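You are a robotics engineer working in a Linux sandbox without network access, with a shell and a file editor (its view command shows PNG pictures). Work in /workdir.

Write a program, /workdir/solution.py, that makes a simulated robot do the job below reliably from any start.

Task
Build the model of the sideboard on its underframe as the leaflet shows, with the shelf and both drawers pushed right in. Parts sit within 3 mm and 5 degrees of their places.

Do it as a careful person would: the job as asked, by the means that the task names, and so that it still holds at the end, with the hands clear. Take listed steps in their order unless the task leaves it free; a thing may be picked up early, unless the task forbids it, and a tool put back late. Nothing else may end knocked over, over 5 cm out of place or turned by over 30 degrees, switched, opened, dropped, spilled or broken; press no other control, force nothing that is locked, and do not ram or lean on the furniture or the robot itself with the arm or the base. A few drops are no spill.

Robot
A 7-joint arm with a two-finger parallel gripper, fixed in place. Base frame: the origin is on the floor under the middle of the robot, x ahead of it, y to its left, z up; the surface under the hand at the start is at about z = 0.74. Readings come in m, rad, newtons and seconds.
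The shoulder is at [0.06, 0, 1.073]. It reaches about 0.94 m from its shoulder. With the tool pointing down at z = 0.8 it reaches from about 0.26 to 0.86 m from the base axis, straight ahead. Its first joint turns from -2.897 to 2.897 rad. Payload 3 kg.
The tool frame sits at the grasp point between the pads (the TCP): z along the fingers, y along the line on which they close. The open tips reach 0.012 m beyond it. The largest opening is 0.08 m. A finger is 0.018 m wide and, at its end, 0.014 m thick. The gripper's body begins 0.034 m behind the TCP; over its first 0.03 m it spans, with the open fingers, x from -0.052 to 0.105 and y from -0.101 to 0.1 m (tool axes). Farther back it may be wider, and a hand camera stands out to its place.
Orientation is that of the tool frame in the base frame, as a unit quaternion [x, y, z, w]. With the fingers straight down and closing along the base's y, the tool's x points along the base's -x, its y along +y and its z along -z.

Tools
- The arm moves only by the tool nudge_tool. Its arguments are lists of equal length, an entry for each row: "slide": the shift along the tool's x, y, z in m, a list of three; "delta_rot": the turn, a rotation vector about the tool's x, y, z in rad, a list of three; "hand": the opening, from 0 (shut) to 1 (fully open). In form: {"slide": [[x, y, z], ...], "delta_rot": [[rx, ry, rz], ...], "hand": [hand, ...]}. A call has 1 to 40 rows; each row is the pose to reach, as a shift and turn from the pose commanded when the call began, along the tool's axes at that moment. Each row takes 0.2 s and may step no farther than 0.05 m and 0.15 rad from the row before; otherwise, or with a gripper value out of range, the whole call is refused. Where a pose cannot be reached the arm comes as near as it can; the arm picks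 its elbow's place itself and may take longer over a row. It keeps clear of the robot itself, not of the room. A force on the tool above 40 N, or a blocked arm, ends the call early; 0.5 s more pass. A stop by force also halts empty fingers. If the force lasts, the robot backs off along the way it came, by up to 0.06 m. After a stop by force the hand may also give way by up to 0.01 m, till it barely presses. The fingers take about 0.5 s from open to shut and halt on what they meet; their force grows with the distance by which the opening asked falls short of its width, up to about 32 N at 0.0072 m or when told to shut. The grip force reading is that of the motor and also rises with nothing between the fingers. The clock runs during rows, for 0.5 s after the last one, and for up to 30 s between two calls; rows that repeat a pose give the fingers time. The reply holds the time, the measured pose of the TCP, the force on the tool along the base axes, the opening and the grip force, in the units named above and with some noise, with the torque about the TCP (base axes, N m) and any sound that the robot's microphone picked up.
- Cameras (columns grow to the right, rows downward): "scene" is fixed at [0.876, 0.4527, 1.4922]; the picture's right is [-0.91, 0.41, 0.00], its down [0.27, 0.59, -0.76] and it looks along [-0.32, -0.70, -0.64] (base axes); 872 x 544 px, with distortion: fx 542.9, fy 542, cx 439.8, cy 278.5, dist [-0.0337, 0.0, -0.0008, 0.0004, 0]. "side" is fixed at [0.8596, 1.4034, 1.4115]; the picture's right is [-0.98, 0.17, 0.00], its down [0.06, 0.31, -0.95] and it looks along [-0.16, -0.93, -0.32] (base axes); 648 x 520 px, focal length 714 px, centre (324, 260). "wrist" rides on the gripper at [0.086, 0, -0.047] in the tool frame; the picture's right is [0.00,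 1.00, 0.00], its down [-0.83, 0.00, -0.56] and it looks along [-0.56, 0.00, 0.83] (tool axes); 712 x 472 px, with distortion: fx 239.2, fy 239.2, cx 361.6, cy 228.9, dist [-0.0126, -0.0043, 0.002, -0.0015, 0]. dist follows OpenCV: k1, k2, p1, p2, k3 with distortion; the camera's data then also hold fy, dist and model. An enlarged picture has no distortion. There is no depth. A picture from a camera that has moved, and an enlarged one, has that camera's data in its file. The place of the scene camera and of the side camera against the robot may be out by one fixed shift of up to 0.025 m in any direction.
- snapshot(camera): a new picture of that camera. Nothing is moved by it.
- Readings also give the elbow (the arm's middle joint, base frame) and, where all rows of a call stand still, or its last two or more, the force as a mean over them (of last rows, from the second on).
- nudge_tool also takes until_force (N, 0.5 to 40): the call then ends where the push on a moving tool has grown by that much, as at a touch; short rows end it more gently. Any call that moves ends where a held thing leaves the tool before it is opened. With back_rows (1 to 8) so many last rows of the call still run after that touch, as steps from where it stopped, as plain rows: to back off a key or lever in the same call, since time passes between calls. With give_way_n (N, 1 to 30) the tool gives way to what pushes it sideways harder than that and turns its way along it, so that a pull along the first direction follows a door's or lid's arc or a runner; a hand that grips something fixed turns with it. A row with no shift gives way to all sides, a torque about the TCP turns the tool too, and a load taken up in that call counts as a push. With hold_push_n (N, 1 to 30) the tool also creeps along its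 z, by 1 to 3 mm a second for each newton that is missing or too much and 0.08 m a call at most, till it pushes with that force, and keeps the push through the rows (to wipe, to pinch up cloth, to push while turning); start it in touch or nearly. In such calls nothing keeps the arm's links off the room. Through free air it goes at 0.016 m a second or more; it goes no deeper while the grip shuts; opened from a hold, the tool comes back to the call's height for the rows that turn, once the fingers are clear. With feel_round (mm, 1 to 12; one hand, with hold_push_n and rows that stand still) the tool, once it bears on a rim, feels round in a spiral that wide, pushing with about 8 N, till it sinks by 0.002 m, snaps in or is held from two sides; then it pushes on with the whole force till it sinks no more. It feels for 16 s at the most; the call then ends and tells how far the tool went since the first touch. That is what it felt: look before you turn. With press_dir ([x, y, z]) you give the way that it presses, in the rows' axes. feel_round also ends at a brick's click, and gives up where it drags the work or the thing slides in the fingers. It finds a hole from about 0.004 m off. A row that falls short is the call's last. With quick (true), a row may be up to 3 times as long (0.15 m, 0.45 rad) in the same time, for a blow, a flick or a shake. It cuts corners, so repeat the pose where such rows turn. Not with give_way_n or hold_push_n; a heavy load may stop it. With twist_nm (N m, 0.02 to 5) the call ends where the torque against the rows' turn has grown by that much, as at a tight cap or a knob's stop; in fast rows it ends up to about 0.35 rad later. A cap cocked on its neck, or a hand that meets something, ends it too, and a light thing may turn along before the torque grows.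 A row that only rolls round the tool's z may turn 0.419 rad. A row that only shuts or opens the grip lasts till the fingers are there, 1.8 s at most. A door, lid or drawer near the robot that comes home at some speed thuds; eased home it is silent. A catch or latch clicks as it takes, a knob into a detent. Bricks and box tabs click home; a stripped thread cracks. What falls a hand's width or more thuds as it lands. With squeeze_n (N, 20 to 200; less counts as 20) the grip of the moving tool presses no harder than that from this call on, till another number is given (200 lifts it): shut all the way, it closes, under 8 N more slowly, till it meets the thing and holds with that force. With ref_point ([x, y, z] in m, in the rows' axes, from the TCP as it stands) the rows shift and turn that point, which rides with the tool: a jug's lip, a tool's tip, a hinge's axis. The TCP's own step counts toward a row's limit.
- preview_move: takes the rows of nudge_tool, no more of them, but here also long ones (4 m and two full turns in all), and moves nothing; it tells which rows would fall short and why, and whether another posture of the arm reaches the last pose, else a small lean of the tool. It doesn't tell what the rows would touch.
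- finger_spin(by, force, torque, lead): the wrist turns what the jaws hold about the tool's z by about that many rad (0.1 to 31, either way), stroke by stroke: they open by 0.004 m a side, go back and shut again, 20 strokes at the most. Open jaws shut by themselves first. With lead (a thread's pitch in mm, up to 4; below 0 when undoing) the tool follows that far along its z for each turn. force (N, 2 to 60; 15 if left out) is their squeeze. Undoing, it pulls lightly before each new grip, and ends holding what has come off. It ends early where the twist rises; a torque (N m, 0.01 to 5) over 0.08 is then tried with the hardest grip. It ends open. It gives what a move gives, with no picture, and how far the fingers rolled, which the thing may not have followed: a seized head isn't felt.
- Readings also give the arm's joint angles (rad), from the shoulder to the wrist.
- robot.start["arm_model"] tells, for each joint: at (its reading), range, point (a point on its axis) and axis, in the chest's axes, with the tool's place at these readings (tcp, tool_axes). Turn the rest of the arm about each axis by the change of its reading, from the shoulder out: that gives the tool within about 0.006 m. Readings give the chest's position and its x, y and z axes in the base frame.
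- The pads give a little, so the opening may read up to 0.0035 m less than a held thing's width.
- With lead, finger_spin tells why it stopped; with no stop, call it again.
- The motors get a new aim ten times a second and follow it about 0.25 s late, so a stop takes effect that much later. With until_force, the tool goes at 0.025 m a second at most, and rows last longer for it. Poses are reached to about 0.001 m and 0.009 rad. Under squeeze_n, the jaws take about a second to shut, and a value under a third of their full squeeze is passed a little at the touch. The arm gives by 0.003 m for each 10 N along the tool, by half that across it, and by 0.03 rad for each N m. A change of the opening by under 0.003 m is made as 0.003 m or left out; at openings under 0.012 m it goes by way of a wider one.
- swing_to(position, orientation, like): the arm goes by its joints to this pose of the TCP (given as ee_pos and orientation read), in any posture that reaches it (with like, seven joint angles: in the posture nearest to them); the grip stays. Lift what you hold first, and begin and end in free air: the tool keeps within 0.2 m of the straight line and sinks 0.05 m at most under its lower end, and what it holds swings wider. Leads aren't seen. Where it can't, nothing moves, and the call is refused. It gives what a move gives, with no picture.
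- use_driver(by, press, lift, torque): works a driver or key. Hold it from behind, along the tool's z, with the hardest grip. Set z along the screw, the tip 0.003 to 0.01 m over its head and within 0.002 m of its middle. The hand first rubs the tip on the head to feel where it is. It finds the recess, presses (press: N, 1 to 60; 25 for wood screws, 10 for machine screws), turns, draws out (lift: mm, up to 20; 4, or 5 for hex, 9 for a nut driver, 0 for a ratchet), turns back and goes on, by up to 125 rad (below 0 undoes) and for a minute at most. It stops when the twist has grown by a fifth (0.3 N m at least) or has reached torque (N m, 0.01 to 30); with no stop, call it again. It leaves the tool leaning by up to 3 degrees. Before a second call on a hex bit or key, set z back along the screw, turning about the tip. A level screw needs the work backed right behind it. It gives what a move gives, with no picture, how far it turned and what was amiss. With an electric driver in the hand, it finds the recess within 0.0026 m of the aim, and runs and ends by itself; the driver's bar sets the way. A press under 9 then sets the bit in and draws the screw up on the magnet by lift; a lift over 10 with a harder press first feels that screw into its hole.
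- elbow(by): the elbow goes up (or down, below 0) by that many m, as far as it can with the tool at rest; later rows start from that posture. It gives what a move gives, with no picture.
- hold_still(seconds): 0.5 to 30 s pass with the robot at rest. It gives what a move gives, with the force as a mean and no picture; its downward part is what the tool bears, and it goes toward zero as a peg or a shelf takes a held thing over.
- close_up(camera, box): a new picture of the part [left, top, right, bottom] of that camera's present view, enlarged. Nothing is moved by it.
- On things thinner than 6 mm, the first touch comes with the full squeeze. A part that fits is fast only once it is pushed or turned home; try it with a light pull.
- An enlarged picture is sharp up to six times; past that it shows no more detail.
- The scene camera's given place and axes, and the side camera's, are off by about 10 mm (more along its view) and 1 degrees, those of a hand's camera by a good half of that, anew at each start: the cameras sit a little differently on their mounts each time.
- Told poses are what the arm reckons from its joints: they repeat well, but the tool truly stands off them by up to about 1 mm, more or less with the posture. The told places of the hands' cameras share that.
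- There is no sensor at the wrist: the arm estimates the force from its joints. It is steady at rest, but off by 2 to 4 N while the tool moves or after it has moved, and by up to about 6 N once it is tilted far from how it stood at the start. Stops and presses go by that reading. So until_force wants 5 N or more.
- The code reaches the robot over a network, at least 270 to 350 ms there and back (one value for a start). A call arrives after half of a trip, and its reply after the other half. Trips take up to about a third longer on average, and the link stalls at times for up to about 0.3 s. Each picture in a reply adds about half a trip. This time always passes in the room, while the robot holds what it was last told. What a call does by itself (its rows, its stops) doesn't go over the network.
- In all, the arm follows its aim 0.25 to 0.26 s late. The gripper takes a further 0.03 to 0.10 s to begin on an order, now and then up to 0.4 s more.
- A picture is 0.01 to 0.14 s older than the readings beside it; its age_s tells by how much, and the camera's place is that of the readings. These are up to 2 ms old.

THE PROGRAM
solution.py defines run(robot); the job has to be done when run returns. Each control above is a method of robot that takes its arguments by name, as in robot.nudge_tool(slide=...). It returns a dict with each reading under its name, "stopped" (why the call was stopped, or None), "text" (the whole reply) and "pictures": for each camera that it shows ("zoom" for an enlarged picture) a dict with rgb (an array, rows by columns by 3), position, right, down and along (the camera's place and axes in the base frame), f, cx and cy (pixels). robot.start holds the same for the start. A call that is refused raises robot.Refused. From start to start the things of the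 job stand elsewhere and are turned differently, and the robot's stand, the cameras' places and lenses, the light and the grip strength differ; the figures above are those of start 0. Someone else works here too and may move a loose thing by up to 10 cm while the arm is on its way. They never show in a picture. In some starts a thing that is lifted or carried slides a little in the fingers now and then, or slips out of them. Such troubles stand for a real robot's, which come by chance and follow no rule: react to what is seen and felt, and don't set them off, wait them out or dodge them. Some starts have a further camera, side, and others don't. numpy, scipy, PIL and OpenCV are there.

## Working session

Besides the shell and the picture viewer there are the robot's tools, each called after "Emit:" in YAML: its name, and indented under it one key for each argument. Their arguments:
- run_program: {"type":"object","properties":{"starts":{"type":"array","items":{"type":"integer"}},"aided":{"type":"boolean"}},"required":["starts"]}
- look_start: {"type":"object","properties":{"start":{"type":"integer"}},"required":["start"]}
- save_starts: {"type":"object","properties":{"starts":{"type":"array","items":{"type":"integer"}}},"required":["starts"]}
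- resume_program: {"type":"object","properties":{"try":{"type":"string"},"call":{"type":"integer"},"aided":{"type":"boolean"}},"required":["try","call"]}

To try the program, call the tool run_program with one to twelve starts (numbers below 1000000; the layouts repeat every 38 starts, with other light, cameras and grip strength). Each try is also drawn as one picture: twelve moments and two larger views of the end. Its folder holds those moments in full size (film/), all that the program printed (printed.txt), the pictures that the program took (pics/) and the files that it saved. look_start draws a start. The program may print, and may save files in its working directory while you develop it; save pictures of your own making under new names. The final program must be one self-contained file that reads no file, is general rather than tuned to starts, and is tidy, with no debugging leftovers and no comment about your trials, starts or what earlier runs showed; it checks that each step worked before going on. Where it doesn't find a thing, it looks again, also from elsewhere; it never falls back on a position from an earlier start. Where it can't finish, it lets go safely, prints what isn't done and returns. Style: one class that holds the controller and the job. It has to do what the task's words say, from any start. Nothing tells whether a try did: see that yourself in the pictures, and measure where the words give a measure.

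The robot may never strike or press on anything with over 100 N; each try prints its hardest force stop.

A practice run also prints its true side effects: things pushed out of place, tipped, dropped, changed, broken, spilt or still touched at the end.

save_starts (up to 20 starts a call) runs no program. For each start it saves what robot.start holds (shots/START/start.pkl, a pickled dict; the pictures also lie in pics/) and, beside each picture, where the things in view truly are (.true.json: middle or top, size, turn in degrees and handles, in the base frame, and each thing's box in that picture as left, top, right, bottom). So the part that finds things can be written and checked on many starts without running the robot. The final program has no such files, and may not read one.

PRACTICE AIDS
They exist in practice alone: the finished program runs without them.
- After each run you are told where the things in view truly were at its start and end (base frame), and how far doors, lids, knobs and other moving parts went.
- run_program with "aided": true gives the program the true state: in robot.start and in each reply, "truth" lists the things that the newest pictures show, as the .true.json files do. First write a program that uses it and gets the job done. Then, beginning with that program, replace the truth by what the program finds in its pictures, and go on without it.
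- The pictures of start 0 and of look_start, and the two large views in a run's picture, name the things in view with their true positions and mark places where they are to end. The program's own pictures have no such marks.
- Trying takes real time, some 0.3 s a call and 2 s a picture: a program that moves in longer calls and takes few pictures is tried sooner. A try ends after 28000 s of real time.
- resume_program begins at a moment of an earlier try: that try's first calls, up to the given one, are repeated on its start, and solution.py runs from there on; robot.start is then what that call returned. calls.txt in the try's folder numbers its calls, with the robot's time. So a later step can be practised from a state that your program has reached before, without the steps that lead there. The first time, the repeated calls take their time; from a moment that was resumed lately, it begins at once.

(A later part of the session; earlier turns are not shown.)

```bash
cd /workdir && ls && ls runs | tail -15 && wc -l src/*.py
```

```text
bc.sh
bl.sh
brief.sh
build.py
calan.pkl
cals.pkl
dev.py
dim.py
dr.py
dr.sh
e1.py
e2.py
e3.py
e4.py
ik.py
layouts.pkl
models.pkl
mont.py
old
pics
q.py
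q2.py
q3.py
q4.py
runs
shots
sim.py
simall.sh
solution.py
src
start0
sub.py
t_cal.py
t_find.py
truth.py
v
x
044_start76
044_start79
045_start73
046_start103
046_start111
046_start39
046_start78
046_start80
046_start81
046_start82
046_start83
046_start84
046_start85
046_start86
046_start87
    61 src/10_geom.py
   138 src/15_arm.py
    71 src/17_joints.py
   142 src/20_shapes.py
   133 src/25_kit.py
   180 src/30_vision.py
   182 src/35_find.py
   318 src/50_robot.py
   142 src/60_handle.py
   300 src/65_handle.py
   298 src/70_job.py
     4 src/80_run.py
    96 src/90_dev.py
  2065 total
```

```bash
cd /workdir && sed -n 560,900p runs/046_start111/log.txt | cut -c1-190 | grep -v '^  *call' | head -260
```

```text
 290 t635 send n4  err [-0.28 0.10 -0.11 | -2.7 -4.6 4.3] F[-0.1, 0.2, 1.8] q-0.5,0.5,-0.3,1.9,0.2,0.7,-1.6 w4.5 [39.02 38.79 43.89 | 2.6 5.4 -1566.5] 
     TAP narrow panel rim 6.0 at 0.0 0.0 left -3.0
 291 t637 send n3 {'until_force': 8} err [-0.08 0.10 -0.11 | -2.7 -4.6 4.3] F[0.6, -0.1, 0.4] q-0.5,0.6,-0.3,1.9,0.2,0.7,-1.6 w4.5 [38.86 38.91 41.19 | 2.6 5.4 -1566.5] 
     LEFT -0.0
 292 t638 send n1  err [0.02 0.10 -0.11 | 2.7 3.8 4.4] F[1.18, 0.43, 0.66] q-0.5,0.6,-0.3,1.9,0.2,0.7,-1.6 w9.0  
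 293 t640 send n4  err [0.02 0.10 -0.01 | 2.7 3.8 4.4] F[1.46, 0.63, 0.91] q-0.5,0.6,-0.3,1.9,0.2,0.7,-1.6 w9.0  
 294 t641 send n1  err [0.02 0.10 -0.01 | 2.7 3.8 4.4] F[1.45, 0.63, 0.92] q-0.5,0.6,-0.3,1.9,0.2,0.7,-1.6 w14.0  
 295 t643 send n6  err [-0.08 0.40 0.49 | 2.7 3.8 4.4] F[-0.2, 0.0, 0.0] q-0.5,0.4,-0.3,1.9,0.2,0.9,-1.5 w14.0  
 296 look f239 off [0.21 -0.02 0.34 | 0.5 0.2 0.3]
     locate underframe sup 0.89 n1141 d [0.14 -0.18 0.05 | -0.6 -0.3 0.0]
     measure narrow panel sup 0.99 n63 d [-0.27 0.10 0.05 | -1.0 0.9 1.5] doubt [0.34 0.52 0.56 3.88 3.87 2.9 ]
     SITS narrow panel off 0.3 sup 0.99
CK 296 done 10 real 1163
STEP 10 back panel
MOUNT wide panel effort 1.39 polar [-1.2   0.8   0.83 -0.97 -0.    0.  ]
NOTE near effort 0.03 [0.00 29.30 85.00 | 1760.0 1760.0 -729.0] [-1.17  0.79  0.83 -1.   -0.66 -0.42]
     plan cost 1.6 0 0
     swivel [-0.83  0.42  0.11  1.87 -0.06  0.85 -1.39] [-0.82  0.42  0.1   1.87 -0.05  0.86 -1.4 ] [-0.00 0.00 -0.50 | -1.2 -2.6 1.9] 
 298 t654 send n30  err [0.64 -0.35 0.60 | -4.0 2.6 5.3] F[0.68, 0.85, -1.43] q-0.4,1.1,-0.9,1.4,-0.0,0.6,1.3 w19.0  
 299 look f357 off [-0.26 0.01 0.28 | 0.9 2.1 -0.8]
     locate panel rack sup 0.89 n649 d [0.36 0.15 0.20 | 0.7 -0.5 -2.0]
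     measure wide panel sup 0.63 n101 d [0.26 -0.28 -0.05 | -1.4 -3.5 0.2] doubt [0.14 0.19 0.15 1.63 1.12 3.13]
 300 t657 send n4  err [0.08 -0.66 0.38 | -0.1 6.4 -1.2] F[0.8, 0.1, -2.2] q-0.5,1.1,-0.9,1.4,0.0,0.5,1.3 w19.0  
 301 t659 send n9 {'until_force': 9} err [3.18 -4.26 23.10 | -14.9 -18.8 -3.7] F[2.5, 2.1, -1.9] q-0.5,1.2,-0.9,1.4,0.0,0.5,1.4 w19.0  stopped in row 7: the arm was blocked (forearm on somet
       {'the forearm leant on something, up to 46 N': '', 'hardest press of base, trunk or arm so far': '46 N', 'stopped in row 7': 'the arm was blocked (forearm on something outside); the c
 302 t661 send n4  err [-0.50 0.20 -2.70 | 3.9 2.1 0.3] F[1.7, 0.7, -2.5] q-0.4,1.1,-0.9,1.4,0.0,0.6,1.3 w19.0  
       {'the forearm leant on something, up to 14 N': '', 'hardest press of base, trunk or arm so far': '46 N'}
MOUNT wide panel effort 1.36 polar [-1.2   0.8   0.83 -0.97 -0.   -0.  ]
NOTE near effort 0.06 [0.00 29.30 85.00 | 1760.0 -1760.0 729.0] [-1.17  0.79  0.83  2.14 -0.66 -0.43]
     plan cost 0.9 0 0
 304 t669 send n29  err [0.08 0.04 -0.70 | -1.4 6.6 1.9] F[2.74, -0.28, 0.57] q-0.8,0.9,-0.4,1.4,-0.7,0.7,-1.5 w19.0  
       {'hardest press of base, trunk or arm so far': '46 N'}
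 305 look f651 off [0.06 -0.01 -0.07 | -1.4 -1.7 -0.5]
     locate panel rack sup 0.82 n647 d [-1.60 1.02 -0.41 | -1.3 1.0 1.7]
     measure wide panel sup 0.50 n116 d [-0.26 0.07 0.03 | 0.0 3.8 -0.8] doubt [0.08 0.19 0.17 1.99 0.93 1.62]
 306 t671 send n4  err [-0.13 0.33 -0.70 | -1.0 2.1 -0.5] F[1.9, 0.2, -0.4] q-0.8,0.9,-0.4,1.4,-0.7,0.7,-1.4 w19.0  
       {'hardest press of base, trunk or arm so far': '46 N'}
 307 t674 send n9 {'until_force': 9} err [0.57 -0.17 -0.80 | -1.0 2.1 -0.5] F[2.5, -0.5, 0.8] q-0.8,1.0,-0.4,1.4,-0.7,0.6,-1.4 w19.0  
       {'hardest press of base, trunk or arm so far': '46 N'}
 308 t676 send n1  err [0.46 -0.03 -0.45 | -0.8 1.7 -0.4] F[2.48, -0.51, 0.89] q-0.8,1.0,-0.4,1.4,-0.7,0.6,-1.4 w4.5  
       {'hardest press of base, trunk or arm so far': '46 N'}
 309 t678 send n6  err [-0.34 -0.13 0.35 | -0.8 1.7 -0.4] F[1.3, 1.8, -1.9] q-0.8,0.9,-0.4,1.4,-0.7,0.7,-1.4 w4.5  
       {'hardest press of base, trunk or arm so far': '46 N'}
 310 look f239 off [0.21 0.08 -0.02 | 0.5 -0.6 -0.7]
     kept 0.97 w481 [0.09 0.06 0.10 | 0.0 0.1 0.1]
     middle 0.86 of 0.81
     hold sup 0.97 w481 d(tool) [0.09 0.81 0.10 | 0.0 0.1 0.1] doubt [0.1  0.06 0.08 1.36 1.92 1.35]
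     plan cost 0.6 0 0
 311 t682 send n10  err [-0.23 -0.01 -0.53 | 2.0 -0.9 1.2] F[0.33, 1.55, -1.31] q-0.7,0.7,-0.5,1.8,-0.9,0.5,-1.3 w4.5  
       {'hardest press of base, trunk or arm so far': '46 N'}
 312 look f239 off [0.26 0.05 0.02 | -0.4 0.8 -1.0]
     kept 0.97 w480 [-0.00 -0.07 0.05 | 0.0 -0.1 -0.1]
     middle 0.73 of 0.80
     hold sup 0.97 w480 d(tool) [-0.00 -0.01 0.05 | 0.0 -0.1 -0.1] doubt [0.1  0.07 0.08 1.36 1.92 1.36]
     locate panel rack sup 0.87 n655 d [0.22 -0.40 0.04 | 1.4 -4.7 -0.6]
 313 t684 send n1  err [0.57 0.03 0.49 | 2.7 5.5 1.6] F[2.5, 2.0, 0.3] q-0.7,0.7,-0.5,1.8,-0.9,0.5,-1.3 w4.5  
       {'hardest press of base, trunk or arm so far': '46 N'}
 314 t686 send n3 {'until_force': 9} err [-0.33 0.43 0.09 | -1.1 -0.7 2.7] F[1.1, 0.6, -0.7] q-0.7,0.7,-0.5,1.8,-0.9,0.4,-1.2 w4.5  
       {'hardest press of base, trunk or arm so far': '46 N'}
 315 t687 send n2  err [0.37 -0.27 0.49 | -1.4 -1.8 0.2] F[1.0, 1.2, -0.8] q-0.7,0.7,-0.5,1.8,-0.9,0.4,-1.2 w4.5  
       {'hardest press of base, trunk or arm so far': '46 N'}
 316 t689 send n4  err [0.07 -0.37 -0.31 | -1.1 -0.7 2.7] F[0.5, 2.5, -1.4] q-0.7,0.7,-0.5,1.8,-0.9,0.4,-1.2 w4.5  
       {'hardest press of base, trunk or arm so far': '46 N'}
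     TAP wide panel rim 22.0 at 0.0 0.0 left -3.3
 317 t692 send n11 {'until_force': 8} err [0.17 -0.27 0.09 | -1.1 -0.7 2.7] F[0.6, 2.1, -0.6] q-0.7,0.8,-0.5,1.8,-0.9,0.4,-1.2 w4.5  
       {'hardest press of base, trunk or arm so far': '46 N'}
     LEFT 0.1
 318 t693 send n1  err [0.17 -0.27 0.19 | -1.4 -1.8 0.2] F[0.67, 2.12, -0.36] q-0.7,0.8,-0.5,1.8,-0.9,0.4,-1.2 w18.5  
       {'hardest press of base, trunk or arm so far': '46 N'}
 319 t695 send n6  err [-0.33 0.13 0.09 | 0.1 -3.0 2.2] F[0.0, 2.0, -2.6] q-0.7,0.6,-0.5,1.9,-0.9,0.5,-1.3 w18.5  
       {'hardest press of base, trunk or arm so far': '46 N'}
MOUNT wide panel effort 0.11 polar [-1.28  0.72  0.83 -0.88  0.   -0.  ]
     plan cost 0.6 0 0
 321 t703 send n30  err [0.15 -0.16 0.14 | 4.8 -1.0 -0.8] F[0.56, 0.11, 1.1] q-0.9,0.8,-0.5,1.5,0.4,1.0,0.7 w14.6  
       {'hardest press of base, trunk or arm so far': '46 N'}
 322 look f512 off [0.09 -0.10 0.18 | -0.4 0.2 0.1]
     locate panel rack sup 0.70 n999 d [1.37 -0.86 0.04 | 0.1 2.3 -0.0]
     measure wide panel sup 0.41 n129 d [0.14 0.25 0.01 | 0.1 -1.3 -2.4] doubt [0.11 0.19 0.2  1.79 1.41 1.71]
     SLOT 88 230 [0.04 -32.70 -0.01 | -0.2 -0.2 3.0]
 323 t706 send n4  err [0.07 -0.66 0.30 | 2.6 -2.6 -1.4] F[0.8, 2.2, 0.4] q-1.0,0.9,-0.4,1.3,0.4,1.0,0.6 w14.6  
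       {'hardest press of base, trunk or arm so far': '46 N'}
 324 t709 send n10 {'until_force': 9} err [-0.13 -0.36 0.11 | 2.6 -2.6 -1.4] F[0.0, 0.3, 1.6] q-1.0,1.0,-0.4,1.3,0.4,1.0,0.6 w14.6  
       {'hardest press of base, trunk or arm so far': '46 N'}
 325 t710 send n1  err [-0.32 -0.33 -0.10 | 4.2 -1.4 -1.3] F[-0.05, 0.39, 1.63] q-1.0,1.0,-0.4,1.3,0.4,1.0,0.6 w4.5  
       {'hardest press of base, trunk or arm so far': '46 N'}
 326 t712 send n6  err [-0.22 -0.03 -0.20 | 4.2 -1.4 -1.3] F[-2.1, 1.7, 1.5] q-1.0,0.9,-0.5,1.3,0.4,1.0,0.7 w4.5  
       {'hardest press of base, trunk or arm so far': '46 N'}
 327 look f239 off [0.28 0.00 -0.14 | -0.3 -0.0 0.1]
     kept 0.37 w130 [0.28 0.08 -0.44 | -0.0 1.2 -0.7]
     middle 0.87 of 0.81
     hold sup 0.37 w130 d(tool) [0.28 0.81 -0.44 | -0.0 1.2 -0.7] doubt [0.15 0.06 0.11 1.28 1.59 1.4 ]
     plan cost 0.4 0 0
 328 t724 send n38  err [-0.01 -0.10 0.40 | 0.1 -0.5 3.4] F[0.6, -0.7, 2.4] q-0.9,0.3,0.1,1.9,-0.0,0.9,-1.5 w4.5 [120.54 27.75 161.40 | -0.1 0.6 -1567.4] 
       {'hardest press of base, trunk or arm so far': '46 N'}
 329 look f239 off [-0.30 0.02 0.05 | -1.5 0.4 -0.4]
     kept 0.52 w215 [0.02 -0.03 -0.06 | 2.3 -1.6 -0.6]
     middle 0.78 of 0.80
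     hold sup 0.52 w214 d(tool) [0.02 -0.01 -0.06 | 2.3 -1.6 -0.6] doubt [0.13 0.06 0.09 1.23 1.32 1.36]
     locate underframe sup 0.72 n848 d [0.02 -0.08 -0.15 | -0.7 0.8 0.7]
 330 t726 send n1  err [-0.00 -0.27 -0.88 | -1.7 -3.2 3.2] F[-0.6, 0.9, 0.9] q-0.9,0.3,0.1,1.9,-0.0,0.9,-1.5 w4.5 [120.75 39.26 157.11 | 1.6 3.7 -1567.6] 
       {'hardest press of base, trunk or arm so far': '46 N'}
 331 t728 send n3 {'until_force': 9} err [-0.10 -0.07 -0.18 | -1.7 -3.2 3.2] F[1.6, 0.7, 0.1] q-0.9,0.4,0.1,1.9,-0.0,0.9,-1.5 w4.5 [120.66 39.02 135.81 | 1.6 3.7 -1567.6] 
       {'hardest press of base, trunk or arm so far': '46 N'}
 332 t729 send n2  err [-0.30 -0.07 -0.68 | -1.7 -3.2 3.2] F[1.2, -0.6, 0.1] q-0.9,0.4,0.1,1.9,-0.0,0.9,-1.5 w4.5 [120.81 38.89 134.81 | 1.6 3.7 -1567.6] 
       {'hardest press of base, trunk or arm so far': '46 N'}
 333 t731 send n4  err [0.50 -0.57 2.62 | -6.8 -0.8 3.2] F[1.3, 1.6, 5.6] q-0.9,0.4,0.1,1.9,-0.0,0.9,-1.5 w4.5 [120.92 39.97 132.62 | 7.5 1.5 -1567.6] 
       {'hardest press of base, trunk or arm so far': '46 N'}
     TAP wide panel rim 92.0 at 0.0 0.0 left -0.2
 334 t733 send n7  err [1.04 -0.26 2.32 | -6.8 -0.8 3.2] F[0.2, 1.1, 5.8] q-0.9,0.4,0.1,1.9,-0.0,0.9,-1.5 w4.5 [120.31 38.79 132.32 | 7.5 1.5 -1567.6] 
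       {'hardest press of base, trunk or arm so far': '46 N'}
     TAP wide panel rim 92.0 at 1.3 0.0 left -0.5
 335 t735 send n7  err [0.79 -0.52 2.42 | -6.8 -0.8 3.2] F[0.9, 1.1, 5.5] q-0.9,0.4,0.1,1.9,-0.0,0.9,-1.5 w4.5 [121.97 40.12 132.42 | 7.5 1.5 -1567.6] 
       {'hardest press of base, trunk or arm so far': '46 N'}
     TAP wide panel rim 92.0 at 0.0 1.3 left -0.4
 336 t738 send n7  err [0.55 0.02 2.32 | -6.8 -0.8 3.2] F[0.9, 0.7, 5.7] q-0.9,0.4,0.1,1.9,-0.0,0.9,-1.5 w4.5 [120.50 40.86 132.32 | 7.5 1.5 -1567.6] 
       {'hardest press of base, trunk or arm so far': '46 N'}
     TAP wide panel rim 92.0 at -1.3 0.0 left -0.5
 337 t740 send n7  err [1.11 -0.61 2.12 | -6.8 -0.8 3.2] F[0.6, 0.2, 7.5] q-0.9,0.4,0.1,1.9,-0.0,0.9,-1.5 w4.5 [119.19 40.40 132.12 | 7.5 1.5 -1567.6] 
       {'hardest press of base, trunk or arm so far': '46 N'}
     TAP wide panel rim 92.0 at -0.0 -1.3 left -0.7
 338 t742 send n7  err [0.53 -0.04 2.32 | -4.9 -0.1 3.2] F[-0.2, 0.4, 5.6] q-0.9,0.4,0.1,1.9,-0.0,0.9,-1.5 w4.5 [120.51 37.24 132.32 | 5.5 0.5 -1567.6] 
       {'hardest press of base, trunk or arm so far': '46 N'}
     TAP wide panel rim 92.0 at 2.2 0.0 left -0.6
 339 t745 send n7  err [0.39 -0.14 2.22 | -4.3 -2.0 3.2] F[1.5, 1.3, 4.7] q-0.9,0.4,0.1,1.9,-0.0,0.9,-1.5 w4.5 [122.08 37.93 132.22 | 4.5 2.6 -1567.6] 
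       {'hardest press of base, trunk or arm so far': '46 N'}
     TAP wide panel rim 92.0 at 1.6 1.6 left -0.7
 340 t747 send n7  err [0.47 -0.34 2.21 | -4.3 -2.0 3.2] F[-1.0, -0.8, 5.6] q-0.9,0.4,0.1,1.9,-0.0,0.9,-1.5 w4.5 [122.80 39.69 132.21 | 4.5 2.6 -1567.6] 
       {'hardest press of base, trunk or arm so far': '46 N'}
     TAP wide panel rim 92.0 at 0.0 2.2 left -0.7
 341 t749 send n7  err [0.97 -0.47 2.11 | -4.3 -2.0 3.2] F[-0.9, 0.1, 4.6] q-0.9,0.4,0.1,1.9,-0.0,0.9,-1.5 w4.5 [121.86 41.67 132.11 | 4.5 2.6 -1567.6] 
       {'hardest press of base, trunk or arm so far': '46 N'}
     TAP wide panel rim 92.0 at -1.6 1.6 left -0.8
 342 t752 send n7  err [0.27 -0.39 1.91 | -4.3 -2.0 3.2] F[1.1, 0.2, 4.1] q-0.9,0.4,0.1,1.9,-0.0,0.9,-1.5 w4.5 [120.78 41.80 131.91 | 4.5 2.6 -1567.6] 
       {'hardest press of base, trunk or arm so far': '46 N'}
     TAP wide panel rim 92.0 at -2.2 0.0 left -1.0
 343 t754 send n7  err [0.51 -0.70 1.82 | -4.3 -2.0 3.2] F[1.2, 0.6, 4.9] q-0.9,0.4,0.1,1.9,-0.0,0.9,-1.5 w4.5 [119.24 41.53 131.81 | 4.5 2.6 -1567.6] 
       {'hardest press of base, trunk or arm so far': '46 N'}
     TAP wide panel rim 92.0 at -1.6 -1.6 left -1.1
 344 t756 send n7  err [0.43 -0.50 1.72 | -4.9 -0.1 3.2] F[-0.3, 1.9, 2.0] q-0.9,0.4,0.1,1.9,-0.0,0.9,-1.5 w4.5 [118.68 39.72 131.72 | 5.5 0.5 -1567.6] 
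       {'hardest press of base, trunk or arm so far': '46 N'}
     TAP wide panel rim 92.0 at -0.0 -2.2 left -1.2
 345 t759 send n7  err [0.13 -0.76 1.72 | -4.9 -0.1 3.2] F[0.7, 1.4, 4.9] q-0.9,0.4,0.1,1.9,-0.0,0.9,-1.5 w4.5 [119.72 38.17 131.72 | 5.5 0.5 -1567.6] 
       {'hardest press of base, trunk or arm so far': '46 N'}
     TAP wide panel rim 92.0 at 1.6 -1.6 left -1.2
 346 t760 send n4  err [-0.07 0.14 -0.23 | -1.7 -3.2 3.2] F[0.5, 0.9, -1.9] q-0.9,0.3,0.1,1.9,-0.0,0.9,-1.5 w4.5 [118.97 37.34 150.92 | 1.6 3.7 -1567.6] 
       {'hardest press of base, trunk or arm so far': '46 N'}
     plan cost 0.0 0 0
 347 t762 send n2  err [0.51 0.03 -0.57 | -1.7 -3.2 3.2] F[1.7, 0.3, -0.4] q-0.9,0.3,0.1,1.9,-0.0,0.9,-1.5 w4.5 [119.99 28.22 160.43 | 1.6 3.7 -1567.6] 
       {'hardest press of base, trunk or arm so far': '46 N'}
 348 look f239 off [-0.21 0.18 -0.22 | -1.4 0.0 -0.2]
     kept 0.49 w214 [-0.09 -0.03 -0.19 | 2.2 2.3 -0.2]
     middle 0.77 of 0.79
     hold sup 0.49 w213 d(tool) [-0.09 -0.01 -0.19 | 2.2 2.3 -0.2] doubt [0.16 0.06 0.09 1.21 1.37 1.37]
     locate underframe sup 0.71 n848 d [-0.06 -0.31 0.14 | -1.1 0.9 -0.3]
 349 t764 send n1  err [-0.23 -0.02 -0.62 | 5.0 1.4 3.7] F[-0.9, 2.1, 1.5] q-0.9,0.3,0.1,1.9,-0.0,0.9,-1.5 w4.5 [120.59 38.18 157.39 | -5.4 -2.0 -1567.1] 
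       {'hardest press of base, trunk or arm so far': '46 N'}
 350 t766 send n3 {'until_force': 9} err [-0.13 -0.02 -0.32 | 5.0 1.4 3.7] F[-0.5, -0.3, 0.6] q-0.9,0.4,0.1,1.9,-0.0,0.9,-1.5 w4.5 [120.50 38.24 135.69 | -5.4 -2.0 -1567.1] 
       {'hardest press of base, trunk or arm so far': '46 N'}
 351 t767 send n2  err [-0.23 0.08 -0.92 | 5.0 1.4 3.7] F[-0.7, 1.0, 0.2] q-0.9,0.4,0.1,1.9,-0.0,0.9,-1.5 w4.5 [120.51 38.10 134.59 | -5.4 -2.0 -1567.1] 
       {'hardest press of base, trunk or arm so far': '46 N'}
 352 t768 send n4  err [0.07 -0.42 2.18 | 1.7 4.4 3.7] F[0.2, -0.4, 6.4] q-0.9,0.4,0.1,1.9,-0.0,0.9,-1.5 w4.5 [120.95 38.71 132.19 | -1.5 -5.1 -1567.1] 
       {'hardest press of base, trunk or arm so far': '46 N'}
     TAP wide panel rim 92.0 at 0.0 0.0 left -0.7
 353 t771 send n7  err [0.51 -0.61 1.98 | 1.7 4.4 3.7] F[0.8, 0.8, 3.3] q-0.9,0.4,0.1,1.9,-0.0,0.9,-1.5 w4.5 [120.73 37.84 131.99 | -1.5 -5.1 -1567.1] 
       {'hardest press of base, trunk or arm so far': '46 N'}
     TAP wide panel rim 92.0 at 1.3 0.0 left -0.9
 354 t773 send n7  err [0.05 -0.37 2.08 | 1.7 4.4 3.7] F[0.4, 0.0, 3.4] q-0.9,0.4,0.0,1.9,-0.0,0.9,-1.5 w4.5 [122.23 38.67 132.09 | -1.5 -5.1 -1567.1] 
       {'hardest press of base, trunk or arm so far': '46 N'}
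     TAP wide panel rim 92.0 at 0.0 1.3 left -0.8
 355 t775 send n7  err [0.02 -0.33 1.88 | -5.3 6.1 -2.6] F[-0.2, -0.9, 5.2] q-0.9,0.4,0.0,1.9,-0.0,0.9,-1.5 w4.5 [121.37 40.24 131.89 | 6.4 -6.3 -1573.4] 
       {'hardest press of base, trunk or arm so far': '46 N'}
     TAP wide panel rim 92.0 at -1.3 0.0 left -0.8
 356 t778 send n7  err [0.18 -0.06 1.59 | -5.3 6.1 -2.6] F[0.3, 0.1, 4.3] q-0.9,0.4,0.0,1.9,-0.0,0.9,-1.5 w4.5 [119.78 38.83 131.59 | 6.4 -6.3 -1573.4] 
       {'hardest press of base, trunk or arm so far': '46 N'}
     TAP wide panel rim 92.0 at -0.0 -1.3 left -1.1
 357 t780 send n7  err [0.69 0.01 1.69 | -4.6 4.2 -2.6] F[0.5, 1.8, 4.5] q-0.9,0.4,0.0,1.9,-0.0,0.9,-1.5 w4.5 [120.49 36.97 131.69 | 5.5 -4.3 -1573.4] 
       {'hardest press of base, trunk or arm so far': '46 N'}
     TAP wide panel rim 92.0 at 2.2 0.0 left -1.1
 358 t782 send n7  err [0.06 -0.29 1.58 | -5.3 6.1 -2.6] F[0.0, 0.3, 4.6] q-0.9,0.4,0.0,1.9,-0.0,0.9,-1.5 w4.5 [122.87 37.38 131.59 | 6.4 -6.3 -1573.4] 
       {'hardest press of base, trunk or arm so far': '46 N'}
     TAP wide panel rim 92.0 at 1.6 1.6 left -1.1
 359 t785 send n7  err [0.04 -0.49 1.78 | -4.6 4.2 -2.6] F[0.4, 1.4, 4.1] q-0.9,0.4,0.0,1.9,-0.0,0.9,-1.5 w4.5 [123.52 39.13 131.79 | 5.5 -4.3 -1573.4] 
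       {'hardest press of base, trunk or arm so far': '46 N'}
     TAP wide panel rim 92.0 at 0.0 2.2 left -1.0
 360 t787 send n7  err [-0.06 0.08 1.58 | -4.6 4.2 -2.6] F[0.0, 1.0, 4.2] q-0.9,0.4,0.0,1.9,-0.0,0.9,-1.5 w4.5 [122.58 40.19 131.59 | 5.5 -4.3 -1573.4] 
       {'hardest press of base, trunk or arm so far': '46 N'}
     TAP wide panel rim 92.0 at -1.6 1.6 left -1.2
 361 t789 send n7  err [0.34 0.16 1.68 | -4.6 4.2 -2.6] F[0.3, 1.2, 5.3] q-0.9,0.4,0.0,1.9,-0.0,0.9,-1.5 w4.5 [120.67 41.03 131.69 | 5.5 -4.3 -1573.4] 
       {'hardest press of base, trunk or arm so far': '46 N'}
     TAP wide panel rim 92.0 at -2.2 0.0 left -1.1
 362 t791 send n7  err [0.27 0.06 1.48 | -2.7 4.9 -2.6] F[0.9, 0.2, 3.5] q-0.9,0.4,0.0,1.9,-0.0,0.9,-1.5 w4.5 [119.17 40.27 131.49 | 3.5 -5.2 -1573.4] 
       {'hardest press of base, trunk or arm so far': '46 N'}
     TAP wide panel rim 92.0 at -1.6 -1.6 left -1.3
 363 t794 send n7  err [0.29 -0.25 1.49 | -2.7 4.9 -2.6] F[0.2, -1.3, 3.5] q-0.9,0.4,0.0,1.9,-0.0,0.9,-1.5 w4.5 [118.71 38.96 131.49 | 3.5 -5.2 -1573.4] 
       {'hardest press of base, trunk or arm so far': '46 N'}
     TAP wide panel rim 92.0 at -0.0 -2.2 left -1.3
 364 t796 send n7  err [0.39 -0.21 1.39 | -2.7 4.9 -2.6] F[-0.4, 0.9, 4.0] q-0.9,0.4,0.0,1.9,-0.0,0.9,-1.5 w4.5 [119.26 37.44 131.39 | 3.5 -5.2 -1573.4] 
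       {'hardest press of base, trunk or arm so far': '46 N'}
     TAP wide panel rim 92.0 at 1.6 -1.6 left -1.4
 365 t798 send n4  err [-0.01 -0.11 0.19 | 0.5 1.9 -4.5] F[0.1, 0.8, 0.4] q-0.9,0.3,0.0,1.9,-0.0,0.9,-1.5 w4.5 [119.16 37.07 151.59 | -0.4 -2.1 -1575.3] 
       {'hardest press of base, trunk or arm so far': '46 N'}
     plan cost 0.0 0 0
 366 t799 send n2  err [-0.12 -0.25 -0.51 | 0.5 1.9 -4.5] F[1.3, 0.0, 0.1] q-0.9,0.3,0.0,1.9,-0.0,0.9,-1.5 w4.5 [120.84 27.63 160.49 | -0.4 -2.1 -1575.3] 
       {'hardest press of base, trunk or arm so far': '46 N'}
 367 look f239 off [-0.52 -0.04 0.27 | -0.0 0.8 -0.6]
     kept 0.46 w197 [-0.00 -0.03 0.13 | 1.8 -1.4 0.0]
     middle 0.75 of 0.78
     hold sup 0.46 w197 d(tool) [-0.00 -0.00 0.13 | 1.8 -1.4 0.0] doubt [0.15 0.06 0.1  1.16 1.45 1.37]
     locate underframe sup 0.70 n837 d [-0.02 0.34 -0.41 | 0.5 -0.7 -0.1]
 368 t801 send n1  err [-0.33 0.43 0.07 | 0.8 -0.5 -2.5] F[0.2, 1.8, -0.7] q-0.9,0.3,0.0,1.9,-0.0,0.9,-1.5 w4.5 [120.54 38.17 158.07 | -1.0 0.5 -1573.3] 
       {'hardest press of base, trunk or arm so far': '46 N'}
 369 t803 send n3 {'until_force': 9} err [0.17 0.13 -0.23 | 0.8 -0.5 -2.5] F[0.7, 1.2, 1.9] q-0.9,0.4,0.0,1.9,-0.0,0.9,-1.5 w4.5 [120.33 38.71 135.77 | -1.0 0.5 -1573.3] 
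       {'hardest press of base, trunk or arm so far': '46 N'}
 370 t804 send n2  err [0.17 0.13 0.27 | 0.8 -0.5 -2.5] F[0.6, 1.2, 1.9] q-0.9,0.4,0.0,1.9,-0.0,0.9,-1.5 w4.5 [120.33 38.71 135.77 | -1.0 0.5 -1573.3] 
       {'hardest press of base, trunk or arm so far': '46 N'}
 371 t806 send n4  err [0.57 0.13 1.57 | -5.0 3.7 -2.5] F[0.2, -0.3, 5.0] q-0.9,0.4,0.0,1.9,-0.0,0.9,-1.5 w4.5 [120.56 39.09 131.57 | 5.9 -3.7 -1573.3] 
       {'hardest press of base, trunk or arm so far': '46 N'}
     TAP wide panel rim 92.0 at 0.0 0.0 left -1.2
 372 t808 send n7  err [0.61 0.34 1.57 | -5.0 3.7 -2.5] F[1.4, -1.5, 4.0] q-0.9,0.4,0.0,1.9,-0.0,0.9,-1.5 w4.5 [120.39 37.66 131.57 | 5.9 -3.7 -1573.3] 
       {'hardest press of base, trunk or arm so far': '46 N'}
     TAP wide panel rim 92.0 at 1.3 0.0 left -1.2
 373 t810 send n7  err [0.16 -0.33 1.37 | -5.0 3.7 -2.5] F[0.9, -0.5, 4.2] q-0.9,0.4,0.0,1.9,-0.0,0.9,-1.5 w4.5 [122.47 39.17 131.37 | 5.9 -3.7 -1573.3] 
       {'hardest press of base, trunk or arm so far': '46 N'}
     TAP wide panel rim 92.0 at 0.0 1.3 left -1.4
 374 t812 send n7  err [0.32 -0.38 1.37 | -2.4 2.5 -2.5] F[1.6, 0.5, 3.8] q-0.9,0.4,0.0,1.9,-0.0,0.9,-1.5 w4.5 [120.88 40.53 131.37 | 2.9 -2.6 -1573.3] 
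       {'hardest press of base, trunk or arm so far': '46 N'}
     TAP wide panel rim 92.0 at -1.3 0.0 left -1.5
 375 t817 send n10 {'until_force': 9} err [3.42 -0.68 21.97 | -22.4 16.5 3.9] F[3.5, 3.3, 8.0] q-0.9,0.5,0.1,1.9,-0.1,0.8,-1.5 w4.5 [120.47 43.21 72.01 | 26.3 -16.3 -1566.8] stopped in row 1
       {'hardest press of base, trunk or arm so far': '46 N', 'stopped in row 10': "the force on the tool changed by as much as was asked; the commanded pose now lies on the row's line, as f
 376 t819 send n9  err [-4.50 -1.00 -3.83 | 23.7 -12.6 -6.5] F[1.6, 0.8, -1.2] q-0.9,0.4,0.1,1.9,-0.0,0.9,-1.5 w4.5 [122.70 40.33 148.07 | -1.1 -4.5 -1573.3] 
       {'hardest press of base, trunk or arm so far': '46 N'}
     plan cost 0.5 0 0
 377 t830 send n38  err [-4.34 2.09 -12.27 | 24.8 -18.1 0.7] F[0.65, 1.91, 0.73] q-1.0,0.9,-0.4,1.3,0.4,1.0,0.7 w4.5  MISS
       {'hardest press of base, trunk or arm so far': '46 N'}
     plan cost 7.6 0 0
     swivel [-1.24  0.86 -0.03  1.3   0.06  1.    0.87] [-1.23  0.86 -0.05  1.31  0.08  0.99  0.86] [0.47 0.16 0.22 | -3.5 -1.9 -2.8] 
     swivel [-1.49  0.88  0.32  1.31 -0.26  1.    1.02] [-1.45  0.88  0.27  1.3  -0.21  1.    1.  ] [-0.26 0.31 -0.41 | -0.1 4.5 0.0] 
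 380 t835 send n2  err [-0.04 0.59 -0.77 | -4.3 2.6 0.6] F[1.6, -0.2, 1.3] q-1.4,0.9,0.3,1.3,-0.2,1.0,1.0 w4.5  
       {'hardest press of base, trunk or arm so far': '46 N'}
 381 look f239 off [-0.01 0.04 0.11 | -0.1 0.8 -1.6]
     kept 0.37 w172 [-0.03 -0.11 -0.01 | -2.2 0.3 0.3]
     middle 0.67 of 0.78
     hold sup 0.37 w172 d(tool) [-0.03 -0.00 -0.01 | -2.2 0.3 0.3] doubt [0.17 0.06 0.13 1.23 1.77 1.35]
     locate panel rack sup 0.77 n929 d [-0.26 0.42 -0.10 | 0.7 0.9 -0.7]
 382 t836 send n1  err [0.32 0.17 0.26 | -6.4 0.3 1.0] F[1.2, -0.4, 1.4] q-1.4,0.9,0.3,1.3,-0.2,1.0,1.0 w4.5  
       {'hardest press of base, trunk or arm so far': '46 N'}
 383 t838 send n3 {'until_force': 9} err [0.32 -0.33 -0.04 | -0.1 -3.1 1.0] F[0.3, 1.6, 1.8] q-1.4,0.9,0.2,1.3,-0.2,1.0,1.0 w4.5  
       {'hardest press of base, trunk or arm so far': '46 N'}
 384 t840 send n2  err [0.02 -0.13 0.06 | -0.1 -3.1 1.0] F[0.6, 0.6, -0.7] q-1.4,0.9,0.2,1.3,-0.2,1.0,1.0 w4.5  
       {'hardest press of base, trunk or arm so far': '46 N'}
 385 t841 send n4  err [-0.08 -0.03 -0.64 | -0.1 -3.1 1.0] F[0.1, -0.3, 2.2] q-1.4,0.9,0.2,1.3,-0.2,1.0,1.0 w4.5  
       {'hardest press of base, trunk or arm so far': '46 N'}
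     TAP wide panel rim 22.0 at 0.0 0.0 left -3.6
 386 t844 send n11 {'until_force': 8} err [-0.68 -0.53 -0.44 | -0.1 -3.1 1.0] F[1.3, 0.9, 1.0] q-1.4,0.9,0.2,1.3,-0.2,0.9,1.0 w4.5  
       {'hardest press of base, trunk or arm so far': '46 N'}
     LEFT -0.4
 387 t846 send n1  err [-0.48 -0.23 -0.24 | 5.1 4.2 1.0] F[0.33, 0.58, 1.1] q-1.4,0.9,0.2,1.3,-0.2,1.0,1.0 w14.6  
       {'hardest press of base, trunk or arm so far': '46 N'}
 388 t848 send n6  err [-0.48 -0.03 -0.64 | 5.1 4.2 1.0] F[0.4, -1.2, 0.2] q-1.4,0.8,0.3,1.3,-0.2,1.1,1.0 w14.6  
       {'hardest press of base, trunk or arm so far': '46 N'}
```

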